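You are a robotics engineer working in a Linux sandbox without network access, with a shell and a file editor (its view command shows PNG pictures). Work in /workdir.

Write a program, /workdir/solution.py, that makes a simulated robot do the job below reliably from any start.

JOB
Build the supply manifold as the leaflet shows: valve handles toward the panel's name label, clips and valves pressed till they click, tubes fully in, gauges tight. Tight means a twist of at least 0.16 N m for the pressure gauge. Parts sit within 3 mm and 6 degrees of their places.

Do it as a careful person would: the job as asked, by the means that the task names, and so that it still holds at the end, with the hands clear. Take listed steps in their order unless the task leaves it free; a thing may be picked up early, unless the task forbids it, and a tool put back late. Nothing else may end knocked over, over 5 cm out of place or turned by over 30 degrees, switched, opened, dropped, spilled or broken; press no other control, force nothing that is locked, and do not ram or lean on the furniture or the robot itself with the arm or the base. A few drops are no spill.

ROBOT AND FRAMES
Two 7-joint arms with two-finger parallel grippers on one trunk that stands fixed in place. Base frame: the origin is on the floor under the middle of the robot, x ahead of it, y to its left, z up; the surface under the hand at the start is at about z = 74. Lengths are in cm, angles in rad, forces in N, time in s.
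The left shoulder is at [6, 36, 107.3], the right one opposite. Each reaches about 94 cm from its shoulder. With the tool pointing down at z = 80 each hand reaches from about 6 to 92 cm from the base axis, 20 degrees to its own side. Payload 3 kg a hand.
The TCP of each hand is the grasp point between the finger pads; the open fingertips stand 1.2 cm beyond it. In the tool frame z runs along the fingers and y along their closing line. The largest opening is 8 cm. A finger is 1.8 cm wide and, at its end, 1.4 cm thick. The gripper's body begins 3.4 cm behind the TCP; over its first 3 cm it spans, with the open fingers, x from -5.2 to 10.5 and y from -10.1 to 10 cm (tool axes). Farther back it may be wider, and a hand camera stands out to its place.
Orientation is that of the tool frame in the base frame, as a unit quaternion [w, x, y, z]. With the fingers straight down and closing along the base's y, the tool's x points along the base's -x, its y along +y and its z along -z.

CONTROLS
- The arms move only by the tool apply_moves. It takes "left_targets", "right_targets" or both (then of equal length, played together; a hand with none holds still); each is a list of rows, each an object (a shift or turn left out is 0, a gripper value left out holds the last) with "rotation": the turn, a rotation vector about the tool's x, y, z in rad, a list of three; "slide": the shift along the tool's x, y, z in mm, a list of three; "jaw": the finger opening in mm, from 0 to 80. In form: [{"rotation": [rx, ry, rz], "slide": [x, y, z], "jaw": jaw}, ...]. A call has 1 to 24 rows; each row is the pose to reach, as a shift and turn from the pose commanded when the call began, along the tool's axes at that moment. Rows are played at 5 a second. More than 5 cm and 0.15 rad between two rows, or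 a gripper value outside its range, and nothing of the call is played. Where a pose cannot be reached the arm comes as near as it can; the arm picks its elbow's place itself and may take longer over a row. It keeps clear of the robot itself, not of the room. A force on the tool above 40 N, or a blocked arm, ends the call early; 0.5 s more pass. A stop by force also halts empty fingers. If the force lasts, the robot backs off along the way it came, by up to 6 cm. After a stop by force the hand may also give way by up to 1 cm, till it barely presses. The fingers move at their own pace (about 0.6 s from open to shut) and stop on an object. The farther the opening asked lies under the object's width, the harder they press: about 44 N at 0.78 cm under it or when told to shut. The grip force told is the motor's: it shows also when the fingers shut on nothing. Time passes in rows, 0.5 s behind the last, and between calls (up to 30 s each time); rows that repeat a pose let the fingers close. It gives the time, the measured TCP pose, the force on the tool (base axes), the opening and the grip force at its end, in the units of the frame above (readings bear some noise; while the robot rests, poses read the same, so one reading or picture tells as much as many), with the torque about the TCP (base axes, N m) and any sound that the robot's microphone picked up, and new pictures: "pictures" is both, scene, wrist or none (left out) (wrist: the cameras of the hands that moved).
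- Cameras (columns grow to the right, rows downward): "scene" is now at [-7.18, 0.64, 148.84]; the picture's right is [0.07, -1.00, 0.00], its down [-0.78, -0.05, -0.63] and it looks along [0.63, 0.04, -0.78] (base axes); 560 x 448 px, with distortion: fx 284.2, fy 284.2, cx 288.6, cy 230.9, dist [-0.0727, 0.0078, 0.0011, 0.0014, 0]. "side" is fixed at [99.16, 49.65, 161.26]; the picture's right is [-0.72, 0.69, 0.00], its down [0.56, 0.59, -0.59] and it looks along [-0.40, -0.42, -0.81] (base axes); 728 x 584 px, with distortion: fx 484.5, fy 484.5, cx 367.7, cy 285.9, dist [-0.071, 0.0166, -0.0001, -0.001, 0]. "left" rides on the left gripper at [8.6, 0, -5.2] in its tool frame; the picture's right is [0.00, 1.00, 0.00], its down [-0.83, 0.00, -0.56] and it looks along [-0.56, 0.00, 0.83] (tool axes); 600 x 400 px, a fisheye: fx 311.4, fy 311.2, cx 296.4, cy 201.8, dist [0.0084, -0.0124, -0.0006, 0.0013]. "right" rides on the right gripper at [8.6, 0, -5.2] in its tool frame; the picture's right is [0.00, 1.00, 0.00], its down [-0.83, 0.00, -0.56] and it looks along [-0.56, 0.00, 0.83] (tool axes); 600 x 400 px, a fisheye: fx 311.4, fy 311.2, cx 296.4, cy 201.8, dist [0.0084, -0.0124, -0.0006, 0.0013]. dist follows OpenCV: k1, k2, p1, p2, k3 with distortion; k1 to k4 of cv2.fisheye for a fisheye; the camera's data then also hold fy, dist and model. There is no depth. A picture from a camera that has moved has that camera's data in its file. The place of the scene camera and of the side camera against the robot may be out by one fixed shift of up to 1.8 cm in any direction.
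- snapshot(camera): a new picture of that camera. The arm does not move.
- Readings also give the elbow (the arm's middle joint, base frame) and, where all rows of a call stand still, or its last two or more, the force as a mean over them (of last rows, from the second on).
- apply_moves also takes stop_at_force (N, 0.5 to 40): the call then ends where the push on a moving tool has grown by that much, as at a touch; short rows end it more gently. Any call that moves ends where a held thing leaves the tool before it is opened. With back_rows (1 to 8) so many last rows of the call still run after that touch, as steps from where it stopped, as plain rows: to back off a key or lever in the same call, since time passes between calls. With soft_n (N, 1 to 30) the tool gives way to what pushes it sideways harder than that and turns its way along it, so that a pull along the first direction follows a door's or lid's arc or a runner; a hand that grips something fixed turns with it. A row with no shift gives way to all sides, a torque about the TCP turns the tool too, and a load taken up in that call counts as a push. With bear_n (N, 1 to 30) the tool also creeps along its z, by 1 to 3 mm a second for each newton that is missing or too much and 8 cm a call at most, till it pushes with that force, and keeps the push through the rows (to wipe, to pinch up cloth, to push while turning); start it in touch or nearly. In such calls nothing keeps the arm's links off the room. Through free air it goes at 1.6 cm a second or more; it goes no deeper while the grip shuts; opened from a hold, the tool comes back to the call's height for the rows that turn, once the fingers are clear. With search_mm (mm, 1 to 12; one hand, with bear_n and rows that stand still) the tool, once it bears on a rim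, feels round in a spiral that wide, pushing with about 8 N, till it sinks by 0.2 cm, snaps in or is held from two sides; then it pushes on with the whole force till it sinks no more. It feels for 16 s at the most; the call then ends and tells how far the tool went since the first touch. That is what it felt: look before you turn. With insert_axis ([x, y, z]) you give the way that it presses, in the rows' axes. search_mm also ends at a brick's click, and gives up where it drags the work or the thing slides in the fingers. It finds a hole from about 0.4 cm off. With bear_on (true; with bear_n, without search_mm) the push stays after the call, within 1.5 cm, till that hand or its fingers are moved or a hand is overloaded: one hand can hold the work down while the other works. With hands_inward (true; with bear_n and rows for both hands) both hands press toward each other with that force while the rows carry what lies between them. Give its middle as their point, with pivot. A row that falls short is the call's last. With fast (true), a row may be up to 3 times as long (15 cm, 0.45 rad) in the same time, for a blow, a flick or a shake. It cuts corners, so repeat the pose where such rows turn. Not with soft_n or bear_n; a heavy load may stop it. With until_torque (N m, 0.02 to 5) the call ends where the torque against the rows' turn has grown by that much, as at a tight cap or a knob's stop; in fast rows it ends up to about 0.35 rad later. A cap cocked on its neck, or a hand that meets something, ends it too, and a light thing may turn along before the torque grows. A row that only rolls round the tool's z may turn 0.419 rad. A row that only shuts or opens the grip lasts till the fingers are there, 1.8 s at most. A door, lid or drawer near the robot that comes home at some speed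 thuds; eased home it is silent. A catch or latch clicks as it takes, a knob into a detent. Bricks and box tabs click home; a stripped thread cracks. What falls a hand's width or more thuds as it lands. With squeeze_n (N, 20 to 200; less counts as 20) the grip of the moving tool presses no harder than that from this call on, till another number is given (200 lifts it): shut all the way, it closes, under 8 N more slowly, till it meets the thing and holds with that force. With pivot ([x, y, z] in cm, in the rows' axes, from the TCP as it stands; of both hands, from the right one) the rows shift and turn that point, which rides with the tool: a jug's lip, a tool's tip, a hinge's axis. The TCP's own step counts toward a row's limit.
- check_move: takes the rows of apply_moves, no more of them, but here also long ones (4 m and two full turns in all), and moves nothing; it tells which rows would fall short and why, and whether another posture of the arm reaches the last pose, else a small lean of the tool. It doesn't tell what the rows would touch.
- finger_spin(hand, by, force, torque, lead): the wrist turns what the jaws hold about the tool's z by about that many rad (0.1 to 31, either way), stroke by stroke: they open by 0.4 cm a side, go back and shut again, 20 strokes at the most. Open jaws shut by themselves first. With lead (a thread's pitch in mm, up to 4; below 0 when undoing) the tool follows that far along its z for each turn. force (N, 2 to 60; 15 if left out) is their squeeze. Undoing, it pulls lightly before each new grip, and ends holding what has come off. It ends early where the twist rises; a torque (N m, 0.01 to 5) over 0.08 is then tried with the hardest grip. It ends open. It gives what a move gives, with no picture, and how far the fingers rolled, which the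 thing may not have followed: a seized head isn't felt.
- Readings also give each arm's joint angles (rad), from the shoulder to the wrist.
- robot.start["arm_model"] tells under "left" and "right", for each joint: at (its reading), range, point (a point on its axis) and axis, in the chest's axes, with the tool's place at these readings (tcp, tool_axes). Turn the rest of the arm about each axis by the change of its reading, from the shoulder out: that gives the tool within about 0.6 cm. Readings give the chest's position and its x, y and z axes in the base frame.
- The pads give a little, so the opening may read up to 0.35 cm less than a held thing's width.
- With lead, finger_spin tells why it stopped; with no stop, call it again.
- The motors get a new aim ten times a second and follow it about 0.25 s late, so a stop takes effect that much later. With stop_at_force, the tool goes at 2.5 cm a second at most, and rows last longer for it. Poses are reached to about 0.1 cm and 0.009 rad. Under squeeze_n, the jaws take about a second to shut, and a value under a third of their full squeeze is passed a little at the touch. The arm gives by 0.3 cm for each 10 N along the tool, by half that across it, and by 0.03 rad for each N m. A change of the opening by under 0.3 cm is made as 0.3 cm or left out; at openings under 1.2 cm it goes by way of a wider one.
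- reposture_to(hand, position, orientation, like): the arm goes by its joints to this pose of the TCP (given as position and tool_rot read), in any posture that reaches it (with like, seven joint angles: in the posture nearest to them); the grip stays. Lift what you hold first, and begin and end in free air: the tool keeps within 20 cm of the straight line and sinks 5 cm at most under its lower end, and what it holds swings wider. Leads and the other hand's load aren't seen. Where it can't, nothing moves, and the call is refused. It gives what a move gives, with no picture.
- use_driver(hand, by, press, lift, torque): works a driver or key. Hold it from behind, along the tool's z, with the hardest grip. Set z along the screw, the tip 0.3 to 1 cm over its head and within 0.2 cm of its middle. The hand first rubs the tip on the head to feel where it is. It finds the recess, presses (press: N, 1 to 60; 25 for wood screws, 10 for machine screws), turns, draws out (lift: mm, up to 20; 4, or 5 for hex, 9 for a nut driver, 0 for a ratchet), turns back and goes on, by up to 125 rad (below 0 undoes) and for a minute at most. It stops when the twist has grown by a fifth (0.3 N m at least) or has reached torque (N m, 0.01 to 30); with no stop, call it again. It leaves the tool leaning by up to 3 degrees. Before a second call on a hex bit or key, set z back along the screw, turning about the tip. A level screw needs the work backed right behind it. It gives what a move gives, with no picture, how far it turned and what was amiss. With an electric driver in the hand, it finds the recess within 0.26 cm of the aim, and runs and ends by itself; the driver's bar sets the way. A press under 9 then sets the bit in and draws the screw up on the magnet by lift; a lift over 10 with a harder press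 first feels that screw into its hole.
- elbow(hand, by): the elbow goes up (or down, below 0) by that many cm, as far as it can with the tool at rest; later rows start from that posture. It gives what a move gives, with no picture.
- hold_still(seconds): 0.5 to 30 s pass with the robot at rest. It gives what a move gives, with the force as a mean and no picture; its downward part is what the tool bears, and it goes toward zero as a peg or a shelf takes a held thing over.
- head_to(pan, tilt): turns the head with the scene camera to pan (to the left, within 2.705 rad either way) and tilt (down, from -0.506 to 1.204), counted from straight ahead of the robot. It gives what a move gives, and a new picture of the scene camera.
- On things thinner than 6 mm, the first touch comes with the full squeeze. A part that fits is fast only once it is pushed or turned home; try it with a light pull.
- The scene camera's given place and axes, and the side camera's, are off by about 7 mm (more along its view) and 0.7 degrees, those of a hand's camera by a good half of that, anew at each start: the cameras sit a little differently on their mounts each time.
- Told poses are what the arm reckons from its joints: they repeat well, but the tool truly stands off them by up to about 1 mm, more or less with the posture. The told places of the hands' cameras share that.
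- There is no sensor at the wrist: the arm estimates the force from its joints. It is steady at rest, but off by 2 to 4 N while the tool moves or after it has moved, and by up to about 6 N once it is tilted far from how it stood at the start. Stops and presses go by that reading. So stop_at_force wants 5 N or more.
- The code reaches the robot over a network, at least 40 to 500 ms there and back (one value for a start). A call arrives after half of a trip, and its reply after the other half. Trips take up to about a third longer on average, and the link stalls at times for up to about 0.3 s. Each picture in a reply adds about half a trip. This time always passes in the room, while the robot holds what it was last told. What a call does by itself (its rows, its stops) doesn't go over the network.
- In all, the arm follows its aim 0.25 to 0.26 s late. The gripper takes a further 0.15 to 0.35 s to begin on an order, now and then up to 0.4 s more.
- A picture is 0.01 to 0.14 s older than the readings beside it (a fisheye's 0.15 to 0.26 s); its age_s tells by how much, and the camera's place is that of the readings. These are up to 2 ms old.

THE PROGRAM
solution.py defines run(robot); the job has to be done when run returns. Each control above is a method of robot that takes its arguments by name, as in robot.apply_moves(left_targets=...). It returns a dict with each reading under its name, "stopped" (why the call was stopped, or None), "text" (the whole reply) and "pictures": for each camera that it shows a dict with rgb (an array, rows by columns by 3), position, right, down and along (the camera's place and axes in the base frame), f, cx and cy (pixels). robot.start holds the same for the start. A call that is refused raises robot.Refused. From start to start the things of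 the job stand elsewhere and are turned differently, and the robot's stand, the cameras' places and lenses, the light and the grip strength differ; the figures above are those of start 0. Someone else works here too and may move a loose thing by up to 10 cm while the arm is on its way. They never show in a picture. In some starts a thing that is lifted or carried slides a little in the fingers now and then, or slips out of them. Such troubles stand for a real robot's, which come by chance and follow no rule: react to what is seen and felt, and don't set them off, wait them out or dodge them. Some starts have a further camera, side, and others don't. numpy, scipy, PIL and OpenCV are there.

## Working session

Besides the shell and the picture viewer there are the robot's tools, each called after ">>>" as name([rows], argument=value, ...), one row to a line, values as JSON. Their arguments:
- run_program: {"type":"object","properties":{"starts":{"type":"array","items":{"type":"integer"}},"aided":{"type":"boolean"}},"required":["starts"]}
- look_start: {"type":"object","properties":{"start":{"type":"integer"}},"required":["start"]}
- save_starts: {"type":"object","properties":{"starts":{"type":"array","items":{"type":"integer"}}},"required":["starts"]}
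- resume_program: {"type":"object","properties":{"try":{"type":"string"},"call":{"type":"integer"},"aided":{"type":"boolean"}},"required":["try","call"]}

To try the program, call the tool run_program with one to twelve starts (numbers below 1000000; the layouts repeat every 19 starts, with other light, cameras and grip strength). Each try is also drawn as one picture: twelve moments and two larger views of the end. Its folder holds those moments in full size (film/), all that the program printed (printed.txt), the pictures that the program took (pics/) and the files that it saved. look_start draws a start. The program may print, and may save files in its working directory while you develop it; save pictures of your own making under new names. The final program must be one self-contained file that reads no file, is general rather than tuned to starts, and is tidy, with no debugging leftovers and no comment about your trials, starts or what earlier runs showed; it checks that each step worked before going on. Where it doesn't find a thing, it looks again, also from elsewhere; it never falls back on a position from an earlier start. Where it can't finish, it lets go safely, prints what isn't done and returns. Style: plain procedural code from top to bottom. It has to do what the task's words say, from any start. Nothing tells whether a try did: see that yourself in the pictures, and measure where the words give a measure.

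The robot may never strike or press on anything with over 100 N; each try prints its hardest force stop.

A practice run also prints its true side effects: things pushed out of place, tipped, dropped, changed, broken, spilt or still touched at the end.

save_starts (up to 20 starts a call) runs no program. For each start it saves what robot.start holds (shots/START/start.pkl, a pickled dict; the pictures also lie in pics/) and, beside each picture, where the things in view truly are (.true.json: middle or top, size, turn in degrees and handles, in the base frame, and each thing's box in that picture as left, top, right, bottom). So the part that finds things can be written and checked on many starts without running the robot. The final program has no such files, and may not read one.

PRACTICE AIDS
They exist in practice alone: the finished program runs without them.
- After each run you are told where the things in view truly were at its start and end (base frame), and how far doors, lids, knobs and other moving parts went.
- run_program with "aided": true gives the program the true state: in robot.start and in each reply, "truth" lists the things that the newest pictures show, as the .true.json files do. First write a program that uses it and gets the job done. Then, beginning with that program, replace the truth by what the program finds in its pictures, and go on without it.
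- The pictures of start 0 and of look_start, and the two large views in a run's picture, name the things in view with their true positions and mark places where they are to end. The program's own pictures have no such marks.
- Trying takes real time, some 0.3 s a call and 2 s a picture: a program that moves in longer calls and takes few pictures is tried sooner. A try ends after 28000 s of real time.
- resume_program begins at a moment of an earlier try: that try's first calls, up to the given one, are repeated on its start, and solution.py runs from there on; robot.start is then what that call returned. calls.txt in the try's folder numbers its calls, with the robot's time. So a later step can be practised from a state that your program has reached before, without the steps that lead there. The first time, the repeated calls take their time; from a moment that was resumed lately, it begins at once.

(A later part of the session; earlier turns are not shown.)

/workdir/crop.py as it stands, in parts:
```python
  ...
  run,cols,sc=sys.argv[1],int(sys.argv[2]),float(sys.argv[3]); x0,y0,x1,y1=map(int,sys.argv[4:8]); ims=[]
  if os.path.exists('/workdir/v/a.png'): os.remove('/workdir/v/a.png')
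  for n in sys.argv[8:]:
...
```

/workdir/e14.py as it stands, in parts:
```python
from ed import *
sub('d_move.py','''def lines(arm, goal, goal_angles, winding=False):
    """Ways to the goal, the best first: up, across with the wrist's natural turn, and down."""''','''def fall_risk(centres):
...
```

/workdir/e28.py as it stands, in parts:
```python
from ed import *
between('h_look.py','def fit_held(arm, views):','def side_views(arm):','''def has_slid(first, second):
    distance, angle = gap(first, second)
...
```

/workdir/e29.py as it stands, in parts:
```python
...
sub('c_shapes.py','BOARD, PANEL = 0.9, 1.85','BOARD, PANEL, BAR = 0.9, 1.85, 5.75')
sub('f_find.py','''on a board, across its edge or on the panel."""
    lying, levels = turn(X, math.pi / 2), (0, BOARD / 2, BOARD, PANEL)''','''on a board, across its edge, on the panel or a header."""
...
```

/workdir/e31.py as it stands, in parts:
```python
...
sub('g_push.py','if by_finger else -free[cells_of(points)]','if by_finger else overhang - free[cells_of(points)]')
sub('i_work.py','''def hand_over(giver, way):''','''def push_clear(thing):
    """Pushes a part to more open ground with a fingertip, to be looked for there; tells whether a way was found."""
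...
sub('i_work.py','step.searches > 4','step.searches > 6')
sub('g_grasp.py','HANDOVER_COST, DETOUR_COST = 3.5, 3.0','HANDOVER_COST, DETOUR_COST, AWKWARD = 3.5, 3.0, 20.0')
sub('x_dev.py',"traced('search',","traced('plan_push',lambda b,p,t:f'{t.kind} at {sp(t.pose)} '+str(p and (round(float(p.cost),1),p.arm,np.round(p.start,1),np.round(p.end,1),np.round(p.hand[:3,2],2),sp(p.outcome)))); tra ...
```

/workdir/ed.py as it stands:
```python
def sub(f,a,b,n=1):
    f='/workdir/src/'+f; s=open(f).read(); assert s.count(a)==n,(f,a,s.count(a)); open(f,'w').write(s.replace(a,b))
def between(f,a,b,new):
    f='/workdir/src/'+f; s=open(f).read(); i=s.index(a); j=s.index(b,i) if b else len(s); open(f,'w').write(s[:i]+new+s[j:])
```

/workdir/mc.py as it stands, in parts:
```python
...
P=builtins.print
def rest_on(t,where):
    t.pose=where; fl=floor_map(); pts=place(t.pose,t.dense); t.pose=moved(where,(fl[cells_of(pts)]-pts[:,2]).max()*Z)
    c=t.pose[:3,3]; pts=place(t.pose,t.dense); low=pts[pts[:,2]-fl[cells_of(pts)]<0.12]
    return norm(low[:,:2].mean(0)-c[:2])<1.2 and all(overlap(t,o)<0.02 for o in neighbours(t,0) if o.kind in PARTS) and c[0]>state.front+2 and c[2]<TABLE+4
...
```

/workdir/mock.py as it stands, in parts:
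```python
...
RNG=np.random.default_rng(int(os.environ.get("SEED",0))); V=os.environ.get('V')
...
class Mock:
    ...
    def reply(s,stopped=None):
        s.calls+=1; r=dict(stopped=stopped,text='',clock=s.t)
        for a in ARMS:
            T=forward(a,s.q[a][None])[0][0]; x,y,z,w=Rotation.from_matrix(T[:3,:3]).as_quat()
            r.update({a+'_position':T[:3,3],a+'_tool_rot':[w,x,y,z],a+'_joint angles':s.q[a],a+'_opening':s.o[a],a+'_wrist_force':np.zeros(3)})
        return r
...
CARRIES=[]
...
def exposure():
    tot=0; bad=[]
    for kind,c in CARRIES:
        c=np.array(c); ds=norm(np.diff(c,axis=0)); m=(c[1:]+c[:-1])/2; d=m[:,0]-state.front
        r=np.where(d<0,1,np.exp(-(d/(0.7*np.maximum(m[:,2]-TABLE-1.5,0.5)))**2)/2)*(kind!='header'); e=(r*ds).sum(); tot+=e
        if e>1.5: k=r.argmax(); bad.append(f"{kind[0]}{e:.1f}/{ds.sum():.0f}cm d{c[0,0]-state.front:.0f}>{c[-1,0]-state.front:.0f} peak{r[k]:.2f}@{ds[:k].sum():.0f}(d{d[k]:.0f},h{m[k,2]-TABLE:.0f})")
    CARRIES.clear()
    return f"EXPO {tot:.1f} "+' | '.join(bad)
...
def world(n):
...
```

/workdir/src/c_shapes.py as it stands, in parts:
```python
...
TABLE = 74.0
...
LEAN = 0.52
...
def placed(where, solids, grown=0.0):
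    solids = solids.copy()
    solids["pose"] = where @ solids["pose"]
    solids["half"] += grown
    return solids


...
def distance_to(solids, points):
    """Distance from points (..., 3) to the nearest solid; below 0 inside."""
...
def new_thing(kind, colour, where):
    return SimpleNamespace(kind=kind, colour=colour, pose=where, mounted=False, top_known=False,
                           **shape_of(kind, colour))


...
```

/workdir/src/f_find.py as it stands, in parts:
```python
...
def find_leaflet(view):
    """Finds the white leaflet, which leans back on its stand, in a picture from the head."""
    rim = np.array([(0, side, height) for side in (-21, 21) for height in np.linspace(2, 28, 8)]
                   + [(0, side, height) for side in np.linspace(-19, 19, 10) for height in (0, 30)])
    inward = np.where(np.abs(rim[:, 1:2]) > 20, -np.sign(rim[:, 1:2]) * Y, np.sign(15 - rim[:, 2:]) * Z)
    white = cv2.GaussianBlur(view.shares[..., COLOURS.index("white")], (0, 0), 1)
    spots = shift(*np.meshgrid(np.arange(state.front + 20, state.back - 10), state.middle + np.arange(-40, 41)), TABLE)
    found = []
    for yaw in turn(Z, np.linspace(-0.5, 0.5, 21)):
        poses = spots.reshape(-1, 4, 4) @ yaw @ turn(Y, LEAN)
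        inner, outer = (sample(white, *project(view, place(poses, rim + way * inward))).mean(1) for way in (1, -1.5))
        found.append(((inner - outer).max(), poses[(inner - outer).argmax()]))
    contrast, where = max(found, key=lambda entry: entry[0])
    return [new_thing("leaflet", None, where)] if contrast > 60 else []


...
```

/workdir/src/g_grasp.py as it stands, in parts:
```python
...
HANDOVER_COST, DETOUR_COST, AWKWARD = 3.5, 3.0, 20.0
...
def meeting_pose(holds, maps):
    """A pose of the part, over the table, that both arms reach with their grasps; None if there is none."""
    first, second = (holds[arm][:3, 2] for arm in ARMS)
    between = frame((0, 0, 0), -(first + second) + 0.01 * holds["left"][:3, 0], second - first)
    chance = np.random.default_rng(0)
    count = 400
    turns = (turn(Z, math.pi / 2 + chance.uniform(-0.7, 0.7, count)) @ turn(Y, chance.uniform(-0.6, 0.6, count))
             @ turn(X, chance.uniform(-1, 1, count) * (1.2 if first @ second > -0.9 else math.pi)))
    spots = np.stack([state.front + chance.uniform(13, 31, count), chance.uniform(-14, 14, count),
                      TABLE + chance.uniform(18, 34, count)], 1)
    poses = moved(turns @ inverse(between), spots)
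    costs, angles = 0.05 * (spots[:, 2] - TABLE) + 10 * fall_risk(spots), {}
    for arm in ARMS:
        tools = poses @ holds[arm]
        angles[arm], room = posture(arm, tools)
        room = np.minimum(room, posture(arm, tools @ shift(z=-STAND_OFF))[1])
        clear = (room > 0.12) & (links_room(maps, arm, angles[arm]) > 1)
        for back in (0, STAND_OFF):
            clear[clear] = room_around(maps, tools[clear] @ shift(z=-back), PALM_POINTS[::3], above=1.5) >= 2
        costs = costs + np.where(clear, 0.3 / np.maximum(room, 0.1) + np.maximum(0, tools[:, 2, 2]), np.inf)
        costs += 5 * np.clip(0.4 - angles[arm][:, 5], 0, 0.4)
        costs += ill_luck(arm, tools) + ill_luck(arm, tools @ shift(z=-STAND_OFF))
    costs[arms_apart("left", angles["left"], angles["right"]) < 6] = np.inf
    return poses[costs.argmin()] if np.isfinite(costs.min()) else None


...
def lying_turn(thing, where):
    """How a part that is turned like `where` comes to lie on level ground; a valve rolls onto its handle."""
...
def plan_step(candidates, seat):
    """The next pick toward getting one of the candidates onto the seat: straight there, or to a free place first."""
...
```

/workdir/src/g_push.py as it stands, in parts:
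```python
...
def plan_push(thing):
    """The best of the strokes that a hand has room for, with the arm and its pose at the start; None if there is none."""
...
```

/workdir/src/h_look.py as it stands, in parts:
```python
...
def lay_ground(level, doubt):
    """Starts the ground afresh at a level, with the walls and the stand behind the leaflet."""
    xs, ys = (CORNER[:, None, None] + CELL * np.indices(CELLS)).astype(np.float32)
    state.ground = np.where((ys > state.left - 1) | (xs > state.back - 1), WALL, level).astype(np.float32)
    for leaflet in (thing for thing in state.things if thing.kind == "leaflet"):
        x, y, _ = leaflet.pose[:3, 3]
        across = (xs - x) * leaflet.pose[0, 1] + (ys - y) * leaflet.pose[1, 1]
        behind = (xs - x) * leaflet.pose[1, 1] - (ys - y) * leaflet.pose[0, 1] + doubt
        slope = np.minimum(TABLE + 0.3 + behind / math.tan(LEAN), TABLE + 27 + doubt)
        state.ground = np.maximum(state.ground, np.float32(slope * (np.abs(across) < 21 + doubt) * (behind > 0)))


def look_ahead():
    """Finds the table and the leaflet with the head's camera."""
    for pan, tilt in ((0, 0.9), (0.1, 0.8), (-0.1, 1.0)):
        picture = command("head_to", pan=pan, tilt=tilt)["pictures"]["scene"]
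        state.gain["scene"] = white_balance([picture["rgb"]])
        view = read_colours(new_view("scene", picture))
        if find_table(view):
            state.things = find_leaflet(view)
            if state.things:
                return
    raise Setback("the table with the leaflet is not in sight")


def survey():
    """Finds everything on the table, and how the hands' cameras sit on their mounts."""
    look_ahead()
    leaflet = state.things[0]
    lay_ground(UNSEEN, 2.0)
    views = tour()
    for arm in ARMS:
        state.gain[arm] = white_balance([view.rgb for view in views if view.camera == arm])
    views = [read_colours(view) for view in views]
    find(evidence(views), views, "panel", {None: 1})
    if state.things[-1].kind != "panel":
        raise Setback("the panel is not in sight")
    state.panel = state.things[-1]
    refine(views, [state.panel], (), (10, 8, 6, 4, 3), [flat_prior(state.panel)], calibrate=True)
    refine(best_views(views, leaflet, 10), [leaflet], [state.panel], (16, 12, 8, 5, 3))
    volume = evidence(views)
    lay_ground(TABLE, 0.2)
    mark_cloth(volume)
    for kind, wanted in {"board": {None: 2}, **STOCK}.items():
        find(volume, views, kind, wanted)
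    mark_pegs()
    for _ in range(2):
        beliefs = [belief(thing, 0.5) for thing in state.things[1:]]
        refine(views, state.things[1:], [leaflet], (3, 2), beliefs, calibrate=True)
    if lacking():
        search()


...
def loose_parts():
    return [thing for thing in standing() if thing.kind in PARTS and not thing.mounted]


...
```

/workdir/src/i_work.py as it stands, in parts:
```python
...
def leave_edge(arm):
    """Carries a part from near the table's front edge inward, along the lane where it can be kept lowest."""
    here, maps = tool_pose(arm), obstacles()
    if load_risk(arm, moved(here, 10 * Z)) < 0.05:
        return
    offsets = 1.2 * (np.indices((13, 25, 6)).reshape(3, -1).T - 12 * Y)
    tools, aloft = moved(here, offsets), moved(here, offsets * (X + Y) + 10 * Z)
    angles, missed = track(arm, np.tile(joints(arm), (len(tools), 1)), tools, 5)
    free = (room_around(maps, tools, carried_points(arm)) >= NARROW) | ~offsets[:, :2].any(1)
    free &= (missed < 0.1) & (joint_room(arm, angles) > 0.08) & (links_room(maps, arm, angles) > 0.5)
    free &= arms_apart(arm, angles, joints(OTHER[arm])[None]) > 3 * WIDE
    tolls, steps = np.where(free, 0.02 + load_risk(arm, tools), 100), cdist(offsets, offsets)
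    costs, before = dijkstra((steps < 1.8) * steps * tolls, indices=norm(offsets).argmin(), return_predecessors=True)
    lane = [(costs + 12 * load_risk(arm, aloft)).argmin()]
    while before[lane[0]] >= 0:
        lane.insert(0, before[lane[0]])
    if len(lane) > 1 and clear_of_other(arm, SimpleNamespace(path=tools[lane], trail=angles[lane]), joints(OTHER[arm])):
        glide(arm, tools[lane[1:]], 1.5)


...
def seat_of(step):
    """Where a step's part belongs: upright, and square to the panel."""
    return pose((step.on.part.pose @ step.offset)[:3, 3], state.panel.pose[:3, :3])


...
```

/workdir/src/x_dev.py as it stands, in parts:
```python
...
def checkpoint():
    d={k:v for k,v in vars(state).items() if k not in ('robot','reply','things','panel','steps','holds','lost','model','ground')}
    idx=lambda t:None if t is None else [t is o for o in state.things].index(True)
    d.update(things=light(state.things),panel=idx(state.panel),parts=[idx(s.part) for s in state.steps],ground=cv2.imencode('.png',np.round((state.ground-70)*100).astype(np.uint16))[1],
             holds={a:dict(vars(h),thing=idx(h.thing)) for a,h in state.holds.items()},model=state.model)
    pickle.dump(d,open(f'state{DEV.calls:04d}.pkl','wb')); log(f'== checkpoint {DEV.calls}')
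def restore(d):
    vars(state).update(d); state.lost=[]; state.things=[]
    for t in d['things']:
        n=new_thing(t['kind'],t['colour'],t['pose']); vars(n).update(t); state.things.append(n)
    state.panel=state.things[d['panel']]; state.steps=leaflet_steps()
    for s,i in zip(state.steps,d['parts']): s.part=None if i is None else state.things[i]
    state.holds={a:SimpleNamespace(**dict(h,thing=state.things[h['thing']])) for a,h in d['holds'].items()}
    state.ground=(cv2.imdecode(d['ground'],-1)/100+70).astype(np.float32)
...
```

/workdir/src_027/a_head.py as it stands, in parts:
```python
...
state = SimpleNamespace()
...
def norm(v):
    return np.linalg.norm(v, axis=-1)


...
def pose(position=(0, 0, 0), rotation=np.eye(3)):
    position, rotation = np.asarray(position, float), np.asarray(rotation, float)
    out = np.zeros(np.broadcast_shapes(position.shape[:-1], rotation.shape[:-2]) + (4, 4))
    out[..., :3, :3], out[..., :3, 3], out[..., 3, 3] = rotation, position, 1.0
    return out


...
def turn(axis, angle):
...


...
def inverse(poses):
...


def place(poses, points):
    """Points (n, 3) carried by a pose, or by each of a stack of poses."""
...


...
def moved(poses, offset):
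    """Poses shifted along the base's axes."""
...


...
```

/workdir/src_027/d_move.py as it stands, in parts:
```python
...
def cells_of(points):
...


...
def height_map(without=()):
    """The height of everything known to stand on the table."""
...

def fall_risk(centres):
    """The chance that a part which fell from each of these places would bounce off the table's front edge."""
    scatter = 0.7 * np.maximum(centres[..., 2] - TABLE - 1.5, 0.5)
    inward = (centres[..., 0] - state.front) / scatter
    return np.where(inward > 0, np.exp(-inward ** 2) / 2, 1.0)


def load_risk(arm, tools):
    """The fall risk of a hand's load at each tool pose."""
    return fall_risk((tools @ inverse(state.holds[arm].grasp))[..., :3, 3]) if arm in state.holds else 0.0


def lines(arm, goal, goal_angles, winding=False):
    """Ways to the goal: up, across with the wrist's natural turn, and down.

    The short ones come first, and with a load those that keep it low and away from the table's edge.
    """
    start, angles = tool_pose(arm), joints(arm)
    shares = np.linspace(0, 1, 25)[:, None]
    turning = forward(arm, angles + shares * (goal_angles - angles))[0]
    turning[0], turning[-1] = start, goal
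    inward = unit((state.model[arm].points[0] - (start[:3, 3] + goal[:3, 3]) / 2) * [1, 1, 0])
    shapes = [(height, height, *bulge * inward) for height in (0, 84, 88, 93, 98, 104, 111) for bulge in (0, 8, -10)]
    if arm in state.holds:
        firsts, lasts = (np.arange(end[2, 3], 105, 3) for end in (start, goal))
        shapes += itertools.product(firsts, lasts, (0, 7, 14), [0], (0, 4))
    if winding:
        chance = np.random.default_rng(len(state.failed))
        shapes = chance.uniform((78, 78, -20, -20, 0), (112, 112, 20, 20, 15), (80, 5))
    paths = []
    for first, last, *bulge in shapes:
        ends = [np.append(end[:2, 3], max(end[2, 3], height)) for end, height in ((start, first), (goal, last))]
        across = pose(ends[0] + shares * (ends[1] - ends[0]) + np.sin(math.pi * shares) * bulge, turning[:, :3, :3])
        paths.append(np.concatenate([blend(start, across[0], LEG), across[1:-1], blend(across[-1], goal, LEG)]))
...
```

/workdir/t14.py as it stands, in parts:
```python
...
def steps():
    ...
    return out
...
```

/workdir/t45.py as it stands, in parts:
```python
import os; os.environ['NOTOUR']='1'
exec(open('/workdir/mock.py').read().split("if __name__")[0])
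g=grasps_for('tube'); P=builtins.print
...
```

```bash
cd /workdir && export OMP_NUM_THREADS=1 OPENBLAS_NUM_THREADS=1; sed -n 1,200p mock.py | cut -c1-260
```

```text
"""kinematic mock of the robot: runs the whole job with perception stubbed. python3 mock.py layouts..."""
import sys,os,time,glob,pickle,builtins
for _f in sorted(glob.glob('/workdir/src/[a-w]_*.py')): exec(compile(open(_f).read(),_f,'exec'))
import json
from PIL import Image
RUNS={**{n:f'013_start{n}' for n in (3,7,8)},**{n:f'014_start{n}' for n in (0,1,2,4,5,6,9,10,11,12,13,14)},**{n:f'015_start{n}' for n in (15,16,17,18)}}
RNG=np.random.default_rng(int(os.environ.get("SEED",0))); V=os.environ.get('V')
np.set_printoptions(linewidth=220,suppress=True,legacy='1.25')
class Mock:
    Refused=RuntimeError
    def __init__(s,start):
        s.start=start; s.q={a:np.array(start[a+'_joint angles']) for a in ARMS}; s.o={a:8.0 for a in ARMS}; s.t=0; s.calls=0; s.rep=0; s.big=0; s.wall=99; s.apart=99; s.room=9
    def reply(s,stopped=None):
        s.calls+=1; r=dict(stopped=stopped,text='',clock=s.t)
        for a in ARMS:
            T=forward(a,s.q[a][None])[0][0]; x,y,z,w=Rotation.from_matrix(T[:3,:3]).as_quat()
            r.update({a+'_position':T[:3,3],a+'_tool_rot':[w,x,y,z],a+'_joint angles':s.q[a],a+'_opening':s.o[a],a+'_wrist_force':np.zeros(3)})
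        return r
    def apply_moves(s,**k):
        a='left' if 'left_targets' in k else 'right'; rows=k[a+'_targets']; assert 1<=len(rows)<=24,len(rows)
        T=tool_pose(a); P=np.array([T@moved(spin(r['rotation']),np.array(r['slide'])/10) for r in rows])
        d,g=gap(np.concatenate([T[None],P[:-1]]),P); assert d.max()<5 and g.max()<0.15,(d.max(),g.max())
        tr,room=follow(a,s.q[a],P[None]); s.q[a]=track(a,tr[:,-1],P[-1:],2)[0][0]; s.t+=0.2*len(rows)+0.7
        s.wall=min(s.wall,(state.left-link_balls(a,tr[0])[...,1]-LINK_RADII).min()); s.apart=min(s.apart,arms_apart(a,tr[0],s.q[OTHER[a]][None]).min()); s.room=min(s.room,room[0])
        s.carry(a,P)
        if room[0]<0: print('   OUT OF RANGE',a,np.round(s.q[a],2),np.round(P[-1][:3,3]))
        if 'jaw' in rows[-1] and not (a in state.holds and rows[-1]['jaw']==0): s.o[a]=rows[-1]['jaw']/10
        return s.reply()
    def reposture_to(s,hand,position,orientation,like): s.big+=np.abs(s.q[hand]-like).max()>0.45; s.carry(hand,forward(hand,np.linspace(s.q[hand],like,6))[0]); s.q[hand]=np.array(like); s.rep+=1; s.t+=1.5; return s.reply()
    def carry(s,a,P):
        if a in state.holds and CARRIES: CARRIES[-1][1].extend((P@inverse(state.holds[a].grasp))[:,:3,3])
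    def finger_spin(s,**k): s.o[k['hand']]=6.4; return s.reply('twist')
def look(arm): return None
def check_surroundings(*a): pass
def fit_held(*a): pass
def fit_seat(*a): pass
def astray(*a): return []
def handle_offset(*a): return 0
def refine(*a): pass
def shut_on(arm,thing,width): state.robot.o[arm]=width; state.reply=state.robot.reply()
def press(*a): state.clicks+=1
def sits_on_seat(t,*a): t.support=1; return True
def search(*a):
    print('   search'); state.things+=state.lost; state.lost=[]
_plan=next_pick
def next_pick(step):
    p=_plan(step); t=p.thing; lean=math.degrees(math.acos(np.clip(-(t.pose@p.grasp)[2,2],-1,1)))
    if p.cost>5: OUT.append(f"{t.kind[0]}{p.arm[0].upper()}{p.cost:.0f}/{lean:.0f}"+(f"h{p.way.room:.1f}" if p.way else '')+('' if p.mounting else f">({p.goal[0,3]:.0f},{p.goal[1,3]:.0f})"))
    return p
CARRIES=[]
_pick=pick
def pick(plan):
    CARRIES.append((plan.thing.kind,[plan.thing.pose[:3,3]])); _pick(plan)
def exposure():
    tot=0; bad=[]
    for kind,c in CARRIES:
        c=np.array(c); ds=norm(np.diff(c,axis=0)); m=(c[1:]+c[:-1])/2; d=m[:,0]-state.front
        r=np.where(d<0,1,np.exp(-(d/(0.7*np.maximum(m[:,2]-TABLE-1.5,0.5)))**2)/2)*(kind!='header'); e=(r*ds).sum(); tot+=e
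        if e>1.5: k=r.argmax(); bad.append(f"{kind[0]}{e:.1f}/{ds.sum():.0f}cm d{c[0,0]-state.front:.0f}>{c[-1,0]-state.front:.0f} peak{r[k]:.2f}@{ds[:k].sum():.0f}(d{d[k]:.0f},h{m[k,2]-TABLE:.0f})")
    CARRIES.clear()
    return f"EXPO {tot:.1f} "+' | '.join(bad)
_leave=leave_edge
def leave_edge(arm):
    b=tool_pose(arm)[:3,3]; e=state.holds[arm].thing.pose[0,3]-state.front; _leave(arm)
    if e<14: OUT.append(f"<{state.holds[arm].thing.kind[0]}{e:.0f}:{np.round(tool_pose(arm)[:3,3]-b).astype(int).tolist()}>".replace(' ',''))
def print(*a):
    OUT.append('['+' '.join(map(str,a)).replace('A view is left out: no clear way for the','noview').strip()+']')
_failure=failure
def failure(arm,where,message):
    if V:
        import traceback
        maps=obstacles(); angles,room=posture(arm,where[None]); P=builtins.print
        P('  FAIL',message,[f.name for f in traceback.extract_stack()[-5:-1]],'from',np.round(tool_pose(arm)[:3,3]),np.round(joints(arm),2),'to',np.round(where[:3,3]),np.round(angles[0],2),np.round(room,2),'holds',list(state.holds),'other',np.round(tool_pose(O
        pts=carried_points(arm); why=[]
        for route in ROUTES[:2]:
          why.append('|')
          for w in list(route(arm,where,angles[0]))[:14]:
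            fine=paced(w.path,1.2); lifting=np.min([norm(fine[:,:2,3]-end[:2,3])+gap(fine,end)[1]*10 for end in w.path[[0,-1]]],0); L=links_room(maps,arm,w.trail)
            why.append('H'*int(not (room_around(maps,fine,pts)>=np.minimum(lifting-0.2,2)).all())+'L'*int(L.min()<min(0,L[0]-.3))+'O'*int(not clear_of_other(arm,w,joints(OTHER[arm]))))
        P('     ',' '.join(why),'goal apart',arms_apart(arm,angles,joints(OTHER[arm])[None]).round(1),'hands',distance_to(carried_solids(OTHER[arm],tool_pose(OTHER[arm])),place(where,pts)).min().round(1),'room',room_around(maps,np.array([tool_pose(arm),where])
    return _failure(arm,where,message)
def world(n):
    st=pickle.load(open(f'shots/{n}/start.pkl','rb')); robot=Mock(st); 
    state.reply=st; state.model={a:read_arm_model(a) for a in ARMS}; robot.start=dict(st,**robot.reply())
    begin(robot)
    for arm in ARMS: glide(arm, moved(tool_pose(arm), Z * max(0, 108 - tool_pose(arm)[2, 3])), 4.0, 8)
    for arm in ARMS: retire(arm)
    f=sorted(glob.glob(f'/workdir/runs/{RUNS[n]}/pics/*_scene.png'))[-1]; d=json.load(open(f[:-4]+'.json')); d['rgb']=np.array(Image.open(f).convert('RGB'))
    v=new_view('scene',d,None); state.gain['scene']=white_balance([v.rgb]); read_colours(v); find_table(v); state.things=find_leaflet(v); lay_ground(UNSEEN,2.0)
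    if not os.environ.get('NOTOUR'): OUT.append(f'views {len(tour())}')
    nud,th,state.mount=pickle.load(open(f'det/{n}.pkl','rb')); state.things=[new_thing(*t[:3]) for t in th]
    lay_ground(TABLE,0.4); mark_pegs(); state.panel=[t for t in state.things if t.kind=='panel'][0]
    for t in state.things:
        if t.kind in PARTS: t.pose=resting_prior(t)[1]
        if t.kind in REVERSIBLE and (t.pose[2,2]<-0.5 or abs(t.pose[2,2])<0.5 and RNG.random()<0.5): t.pose=t.pose@FLIP
    state.steps=leaflet_steps()
if __name__=='__main__':
    for n in map(int,sys.argv[1:]):
        OUT=[]; t0=time.time(); RNG=np.random.default_rng(n+100*int(os.environ.get('SEED',0))); world(n); r=state.robot
        for i,step in enumerate(state.steps):
            if not accomplish(step): OUT.append(f'FAILED {i}'); break
        for a in ARMS: travel(a,rest_pose(a))
        builtins.print(n,f'{time.time()-t0:.0f}s t{r.t:.0f} rep{r.rep}/{r.big} wall{r.wall:.1f} ap{r.apart:.1f} room{r.room:.2f}',' '.join(OUT),'\n    ',exposure(),flush=True)
```

```bash
cd /workdir && export OMP_NUM_THREADS=1 OPENBLAS_NUM_THREADS=1; sed -i 's/lay_ground(TABLE,0.4)/lay_ground(TABLE,0.2)/' mock.py; cat > mc2.py <<'EOF'
"""parts dropped over the panel (ZONE=p), at the leaflet's foot (l) or round their origin (o): grasp, push or stuck?  python3 mc2.py seed count"""
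import sys
exec(open('/workdir/mc.py').read().split("def scene")[0])
ZONE=os.environ.get('ZONE','p')
def scene(seed):
    global OUT,RNG
    OUT=[]; RNG=R=np.random.default_rng(seed); n=int(R.integers(19)); world(n); k=int(R.integers(2,20))
    for s in state.steps[:k]:
        c=[t for t in loose_parts() if (t.kind,t.colour)==(s.kind,s.colour)]; t=c[R.integers(len(c))]
        t.pose,t.home,t.mounted,s.part=seat_of(s),s.home,True,t
    s=state.steps[k]; c=[t for t in loose_parts() if (t.kind,t.colour)==(s.kind,s.colour)]; t=c[R.integers(len(c))]; o=t.pose[:3,3].copy(); t.top_known=True
    leaf=[x for x in state.things if x.kind=='leaflet'][0]
    for _ in range(3000):
        turns={'clip':[np.eye(4),turn(X,math.pi),turn(Y,math.pi/2)],'gauge':[turn(X,math.pi),turn(X,1.0)],'tube':[turn(X,math.pi/2)],'valve':[lying_turn(t,turn(Y,math.pi/2)@turn(Z,a)) for a in (-1,-2.2)]}[t.kind]
        at={'p':lambda:place(state.panel.pose,[(R.uniform(-20,20),R.uniform(-13,13),0)])[0],'l':lambda:leaf.pose[:3,3]+(R.uniform(-6,0),R.uniform(-23,23),0),'o':lambda:o+np.append(R.normal(0,8,2),0)}[ZONE]()
        w=moved(turn(Z,R.uniform(0,6.28))@turns[R.integers(len(turns))],at)
        if rest_on(t,w): break
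    if t.kind=='tube':
        d=np.cross(Z,t.pose[:3,2])*0.1
        for _ in range(int(R.exponential(80))):
            b=t.pose
            if not rest_on(t,moved(b,d)) or t.pose[2,3]>b[2,3]+0.03: t.pose=b; break
    return n,k,s,t
if __name__=='__main__':
  for seed in (range(int(sys.argv[1]),int(sys.argv[1])+int(sys.argv[2])) if len(sys.argv)==3 else map(int,sys.argv[2:])):
    n,k,s,t=scene(seed); t0=time.time(); at=(inverse(state.panel.pose)@t.pose)[:3,3]; story=[]
    for i in range(4):
        state.reply['clock']=i; c=plan_step([t],seat_of(s)).cost; story.append(f'{c:.0f}')
        if c<=AWKWARD: break
        p=plan_push(t)
        if p is None: story.append('nopush'); break
        story.append(f'push{norm(p.end-p.start):.0f}'); b=t.pose
        if not rest_on(t,p.outcome): t.pose=p.outcome
    P(seed,ZONE,'L',n,k,t.kind,np.round(at,1),' '.join(story),'STUCK'*int(not np.isfinite(c)),f'{time.time()-t0:.0f}s',flush=True)
EOF
(ZONE=p timeout 560 python3 mc2.py 0 80 > mc_p.txt 2>&1 &); ZONE=l timeout 560 python3 mc2.py 100 80 > mc_l.txt 2>&1; sleep 2; wc -l mc_p.txt mc_l.txt; grep -h "push\|STUCK\|Error" mc_p.txt mc_l.txt
```

```text
  64 mc_p.txt
  74 mc_l.txt
 138 total
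0 p L 16 13 tube [ 7.  -7.3  2.7] inf push12 6  9s
6 p L 8 11 tube [ 11.5 -11.5   0.7] inf push10 13  10s
7 p L 17 13 tube [-2.1 -0.2  2.6] inf nopush STUCK 2s
10 p L 14 19 tube [6.1 7.9 2.6] 22 push12 7  36s
11 p L 2 4 clip [0.5 8.2 2.8] inf push12 11  6s
13 p L 17 17 tube [11.4 11.2  0.7] inf push8 inf nopush STUCK 9s
14 p L 2 16 valve [10.1 12.4  1.3] inf push12 9  7s
16 p L 10 12 tube [ 8.3 -7.1  2.6] 22 push12 4  40s
21 p L 5 16 valve [ 6.9 12.8  1.3] inf nopush STUCK 3s
34 p L 1 2 clip [16.   0.5  2.8] inf push12 10  6s
39 p L 18 11 tube [ 6.4 -6.9  2.7] inf push12 6  9s
40 p L 10 15 valve [  5.5 -11.9   1.3] inf push12 10  10s
43 p L 9 13 tube [ 3.7 11.9  0.7] inf nopush STUCK 3s
45 p L 17 12 tube [ 1.  11.1  0.7] inf push2 inf push10 inf nopush STUCK 13s
46 p L 9 18 tube [ 5.5 -0.8  2.6] inf nopush STUCK 3s
47 p L 1 15 valve [16.1 -8.   3.2] 23 push12 8  27s
51 p L 7 18 tube [5.7 9.3 2.6] inf nopush STUCK 3s
59 p L 14 12 tube [15.6  7.2  2.6] inf push12 6  14s
63 p L 8 12 tube [17.7  0.   0.7] inf push2 25 push2 inf push2 inf nopush STUCK 45s
100 l L 14 17 tube [15.9 16.2  0.7] inf push12 5  9s
104 l L 13 17 tube [-18.2  15.3   0.7] 22 push12 5  35s
105 l L 5 13 tube [15.5 11.3  0.7] inf push8 7  7s
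107 l L 2 13 tube [ 8.6 11.1  0.7] inf push2 inf push4 inf nopush STUCK 9s
110 l L 11 18 tube [15.3  7.1  2.6] 20 push4 11  44s
111 l L 9 4 clip [11.8 13.6  0.5] inf push4 2  2s
117 l L 2 17 tube [16.  12.7  0.7] inf push12 14  22s
118 l L 7 18 tube [ 6.6 11.1  0.7] inf push2 inf nopush STUCK 5s
119 l L 8 19 tube [ 18.7 -12.2   0.7] 34 push4 inf nopush STUCK 40s
121 l L 5 13 tube [ 4.7 10.9  0.7] inf nopush STUCK 4s
122 l L 16 16 valve [17.8 12.5  1.3] inf push12 9  6s
126 l L 5 2 clip [ 7.8 11.5  0.5] inf push2 15  9s
127 l L 9 3 clip [-14.5  14.3   0.8] inf nopush STUCK 1s
128 l L 13 13 tube [-17.6  14.2   0.7] inf push12 5  11s
131 l L 8 13 tube [18.9 11.6  0.7] inf push12 5  9s
133 l L 9 19 tube [-3.4 14.9  0.7] inf nopush STUCK 5s
135 l L 9 11 tube [ 4.  13.3  0.7] inf push4 inf nopush STUCK 8s
137 l L 9 17 tube [-7.  14.6  0.7] inf nopush STUCK 3s
138 l L 12 12 tube [-14.8   8.    2.6] inf push12 7  9s
143 l L 17 9 valve [ 7.4 13.4  1.3] inf nopush STUCK 3s
144 l L 5 16 valve [-10.6  10.8   2.6] inf push2 inf push2 inf nopush STUCK 18s
145 l L 9 12 tube [ 6.5 14.   0.7] inf nopush STUCK 5s
147 l L 1 19 tube [ 20.  -13.4   0.7] inf push12 5  9s
152 l L 13 5 clip [-19.3  12.9   0.5] inf push10 2  5s
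160 l L 1 11 tube [20.4 19.2  0.8] 22 push6 11  39s
166 l L 17 14 valve [-6.2 16.9  1.3] inf push12 12  24s
```

```bash
cd /workdir && export OMP_NUM_THREADS=1 OPENBLAS_NUM_THREADS=1; cat > mc3.py <<'EOF'
"""draws mc2 scenes: python3 mc3.py p7 l107 ..."""
import sys
exec(open('/workdir/mc2.py').read().split("if __name__")[0])
def draw(t,r=15):
    h=height_map([t]); c=t.pose[:3,3]
    xs,ys=np.meshgrid(c[0]-np.arange(-r,r,0.1),c[1]-np.arange(-r,r,0.1),indexing='ij'); H=h[cells_of(np.stack([xs,ys],-1))]-74
    im=cv2.applyColorMap((np.sqrt(np.clip(H/20,0,1))*255).astype(np.uint8),cv2.COLORMAP_VIRIDIS).copy()
    for p in place(t.pose,t.dense): im[int((c[0]+r-p[0])*10),int((c[1]+r-p[1])*10)]=(0,0,255)
    return im
ims=[]
for a in sys.argv[1:]:
    ZONE=a[0]; n,k,s,t=scene(int(a[1:])); im=draw(t); cv2.putText(im,f'{a} x{t.pose[0,3]:.0f}',(5,15),0,0.5,(255,255,255)); ims.append(im)
while len(ims)%6: ims.append(0*im)
cv2.imwrite('/workdir/v/a.png',np.vstack([np.hstack(ims[i:i+6]) for i in range(0,len(ims),6)]))
EOF
python3 mc3.py p7 p13 p21 p43 p45 p46 p51 p63 l107 l118 l119 l121 l127 l133 l135 l137 l143 l144
```

```text
(no output)
```

View /workdir/v/a.png

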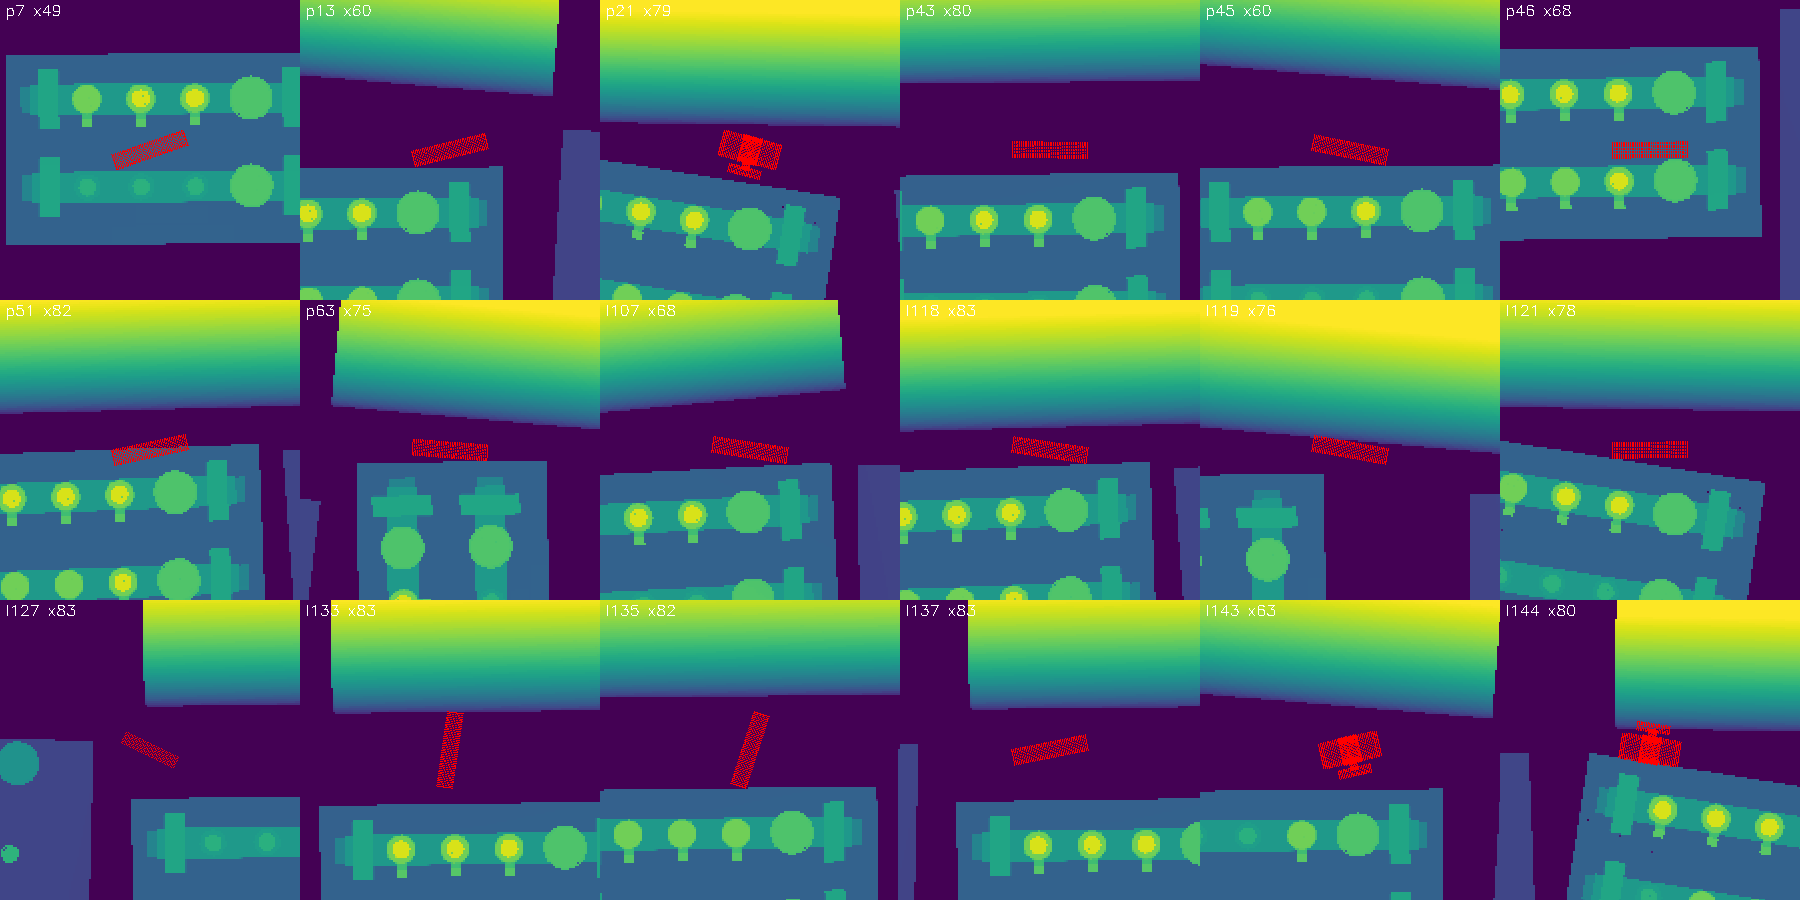

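```bash
cd /workdir && export OMP_NUM_THREADS=1 OPENBLAS_NUM_THREADS=1
python3 - <<'EOF'
s=open('/workdir/mock.py').read()
i=s.index('def exposure():'); j=s.index('_leave=leave_edge')
s=s[:i]+'''def exposure():
    tot=np.zeros(4)
    for kind,c in CARRIES:
        if kind=='header': continue
        c=np.array(c); ds=norm(np.diff(c,axis=0)); m=(c[1:]+c[:-1])/2; d=m[:,0]-state.front; sc=0.7*np.maximum(m[:,2]-TABLE-1.5,0.5)
        r=[np.where(d<0,1,np.exp(-(d/sc)**2)/2)]
        for t in (state.things[0],state.panel):
            r.append(np.exp(-(distance_to(placed(t.pose,t.solids[:1]),m*(X+Y)+TABLE*Z)/(sc+2))**2))
        tot+=[(x*ds).sum() for x in r]+[ds.sum()]
    CARRIES.clear()
    return f"EXPO edge {tot[0]:.1f} leaflet {tot[1]:.0f} panel {tot[2]:.0f} length {tot[3]:.0f} sum {tot[:3]@[1,0.15,0.1]:.0f}"
'''+s[j:]
open('/workdir/mock.py','w').write(s)
EOF
(NOTOUR=1 python3 mock.py 8 15 > m_a.txt 2>&1 &) ; NOTOUR=1 python3 mock.py 9 17 > m_b.txt 2>&1; sleep 20; cat m_a.txt m_b.txt | cut -c1-260
```

```text
8 156s t986 rep41/17 wall3.2 ap2.5 room0.05 cL6/0 <c8:[13,2,0]> tR9/15>(50,36) <t11:[14,4,0]> tL10/0>(64,36) tL11/0>(52,-25) vR12/8>(50,-60) <v6:[14,0,0]> cL13/0>(42,-28) cL7/30h1.7 <c6:[14,-2,1]> vR6/17h2.5 <v13:[8,0,0]> <t10:[14,0,0]> vR10/0h2.7 <v4:[14,-5,0
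     EXPO edge 17.0 leaflet 181 panel 787 length 1523 sum 123
9 120s t1134 rep51/20 wall3.3 ap4.2 room0.06 hL6/0>(52,-10) <h6:[14,0,6]> cR6/0 vR8/6>(60,-59) tR6/0>(68,-53) <c14:[8,0,0]> tL10/0>(60,37) gR10/30h2.0>(52,-10) <g6:[14,-1,6]> <g6:[14,-1,6]> vL6/8h2.5 tL10/0>(72,30) <t12:[13,5,0]> vL7/5h3.5 <v6:[14,6,0]> <t13:[
     EXPO edge 10.9 leaflet 221 panel 845 length 1407 sum 128
17 131s t895 rep37/13 wall6.2 ap3.5 room0.06 hL10/0 <c9:[12,-1,4]> vL7/2h2.9 vL9/20h2.1 vR9/25h2.9 <v9:[14,-6,1]> <t13:[13,0,0]> vL9/25h1.9 <v8:[14,0,0]> vL8/15h3.6 <v5:[14,4,1]> <t12:[14,2,0]> 
     EXPO edge 6.7 leaflet 147 panel 699 length 1058 sum 99
```

```bash
cd /workdir && export OMP_NUM_THREADS=1 OPENBLAS_NUM_THREADS=1; cat m_a.txt | grep EXPO; cat > e32.py <<'EOF'
from ed import *
between('d_move.py','def fall_risk(centres):','def load_risk(','''def fall_risk(centres):
    """The chance of losing a part that fell from each of these places.

    It may bounce off the table's front edge, or end where no hand fits: at the leaflet's foot or on the panel.
    """
    scatter, below = 0.7 * np.maximum(centres[..., 2] - TABLE - 1.5, 0.5), centres * (X + Y) + TABLE * Z
    inward = (centres[..., 0] - state.front) / scatter
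    risk = np.where(inward > 0, np.exp(-inward ** 2) / 2, 1.0)
    for trap, share in ((state.leaflet, 0.25), (state.panel, 0.06)):
        risk += share * np.exp(-(distance_to(placed(trap.pose, trap.solids[:1]), below) / (scatter + 2)) ** 2)
    return risk


''')
sub('d_move.py','keep it low and away from the table\'s edge.','keep it low and away from where it could be lost.')
sub('d_move.py','itertools.product(firsts, lasts, (0, 7, 14), [0], (0, 4))','itertools.product(firsts, lasts, (0, 7, 14, -7), [0], (0, 4))')
sub('g_grasp.py','chance.uniform(-14, 14, count)','chance.uniform(-28, 28, count)')
sub('g_grasp.py','count = 400','count = 600')
sub('h_look.py','''            state.things = find_leaflet(view)
            if state.things:
                return''','''            state.leaflet = find_leaflet(view)
            if state.leaflet:
                state.things = [state.leaflet]
                return''')
sub('f_find.py','return [new_thing("leaflet", None, where)] if contrast > 60 else []','return new_thing("leaflet", None, where) if contrast > 60 else None')
between('h_look.py','    for leaflet in (thing for thing in state.things if thing.kind == "leaflet"):','def look_ahead','''    foot = state.leaflet.pose
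    across = (xs - foot[0, 3]) * foot[0, 1] + (ys - foot[1, 3]) * foot[1, 1]
    behind = (xs - foot[0, 3]) * foot[1, 1] - (ys - foot[1, 3]) * foot[0, 1] + doubt
    slope = np.minimum(TABLE + 0.3 + behind / math.tan(LEAN), TABLE + 27 + doubt)
    state.ground = np.maximum(state.ground, np.float32(slope * (np.abs(across) < 21 + doubt) * (behind > 0)))


''')
sub('h_look.py','    leaflet = state.things[0]\n','    leaflet = state.leaflet\n')
sub('i_work.py','''    if load_risk(arm, moved(here, 10 * Z)) < 0.05:
        return''','''    if state.holds[arm].thing.pose[0, 3] > state.front + 15:
        return''')
sub('x_dev.py',"('robot','reply','things','panel',","('robot','reply','things','panel','leaflet',")
sub('x_dev.py',"state.panel=state.things[d['panel']];","state.panel=state.things[d['panel']]; state.leaflet=state.things[0];")
s=open('/workdir/rep.py').read().replace("state.panel=state.things[d['panel']];","state.panel=state.things[d['panel']]; state.leaflet=state.things[0];"); open('/workdir/rep.py','w').write(s)
s=open('/workdir/mock.py').read().replace("state.things=find_leaflet(v);","state.leaflet=find_leaflet(v); state.things=[state.leaflet];").replace("state.things=[new_thing(*t[:3]) for t in th]\n","state.things=[new_thing(*t[:3]) for t in th]; state.leaflet=state.things[0]\n"); open('/workdir/mock.py','w').write(s)
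EOF
python3 e32.py; grep -h "^leave_edge" runs/027_*/log.txt | awk '{d=$2; m=($0 ~ /\[ *0\. +0\. +0\. *\]/)?"stay":"move"; c[d" "m]++} END{for(k in c) if (k+0<19 && k+0>9) print k,c[k]}' | sort -n | tr '\n' ';'; echo; (NOTOUR=1 python3 mock.py 8 15 > m_a.txt 2>&1 &) ; NOTOUR=1 python3 mock.py 9 17 > m_b.txt 2>&1; sleep 45; cat m_a.txt m_b.txt | cut -c1-330
```

```text
     EXPO edge 17.0 leaflet 181 panel 787 length 1523 sum 123
14 move 1;15 stay 6;16 stay 3;17 move 1;17 stay 7;18 move 3;18 stay 4;
8 166s t989 rep45/23 wall3.3 ap2.5 room0.05 cL6/0 <c8:[10,0,1]> tR9/15>(50,36) <t11:[12,-14,0]> tL10/0>(64,36) tL11/0>(52,-25) vR12/8>(50,-60) <v6:[14,10,4]> cL13/0>(42,-28) cL7/30h1.7 <c6:[13,-5,0]> vR6/17h2.5 <v13:[8,0,0]> <t10:[14,6,1]> vR10/0h2.7 <v4:[14,-6,0]> tR10/0>(51,12) vR7/9h2.1 <t13:[11,0,0]> 
     EXPO edge 37.2 leaflet 99 panel 865 length 1659 sum 138
15 143s t996 rep32/6 wall4.1 ap4.8 room0.05 cR8/1>(42,8) <c13:[6,7,1]> tL7/0>(58,4) vL7/15h2.5 vL7/45h3.8 <v9:[12,-2,0]> vL10/32h2.4 <v10:[12,0,0]> <t12:[12,2,0]> vR8/5h3.5 vR12/1h2.7 <v7:[13,-5,0]> tR12/15>(42,8) <t13:[12,-14,0]> vR10/29h1.4 <v7:[14,-11,4]> <t13:[8,13,0]> 
     EXPO edge 24.2 leaflet 123 panel 717 length 1413 sum 114
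9 129s t1131 rep51/20 wall3.3 ap4.5 room0.07 hL6/0>(52,-10) <h6:[11,0,6]> cR6/0 vR8/6>(60,-59) tR6/0>(68,-53) <c14:[7,-14,1]> tL10/0>(60,37) gR10/30h2.0>(52,-10) <g6:[11,-2,4]> <g6:[11,-2,4]> vL6/8h2.5 tL10/0>(72,30) <t12:[13,13,0]> vL7/5h3.5 <v6:[14,7,0]> <t13:[11,0,0]> vR7/3h2.8 vR7/6h2.3 <v13:[7,0,0]> vR8/7h2.0 <v4:[14,-4,1]>
     EXPO edge 24.0 leaflet 87 panel 836 length 1449 sum 121
17 159s t917 rep45/18 wall6.2 ap3.1 room0.05 hL10/0 <c9:[12,-4,4]> vL7/2h2.9 vL9/20h2.1 vR9/25h2.9 <v9:[0,0,0]> <t13:[12,11,0]> vL9/25h1.9 <v8:[13,-14,6]> vL8/15h3.6 <v5:[13,4,0]> <t12:[10,-7,0]> 
     EXPO edge 16.0 leaflet 99 panel 763 length 1199 sum 107
```

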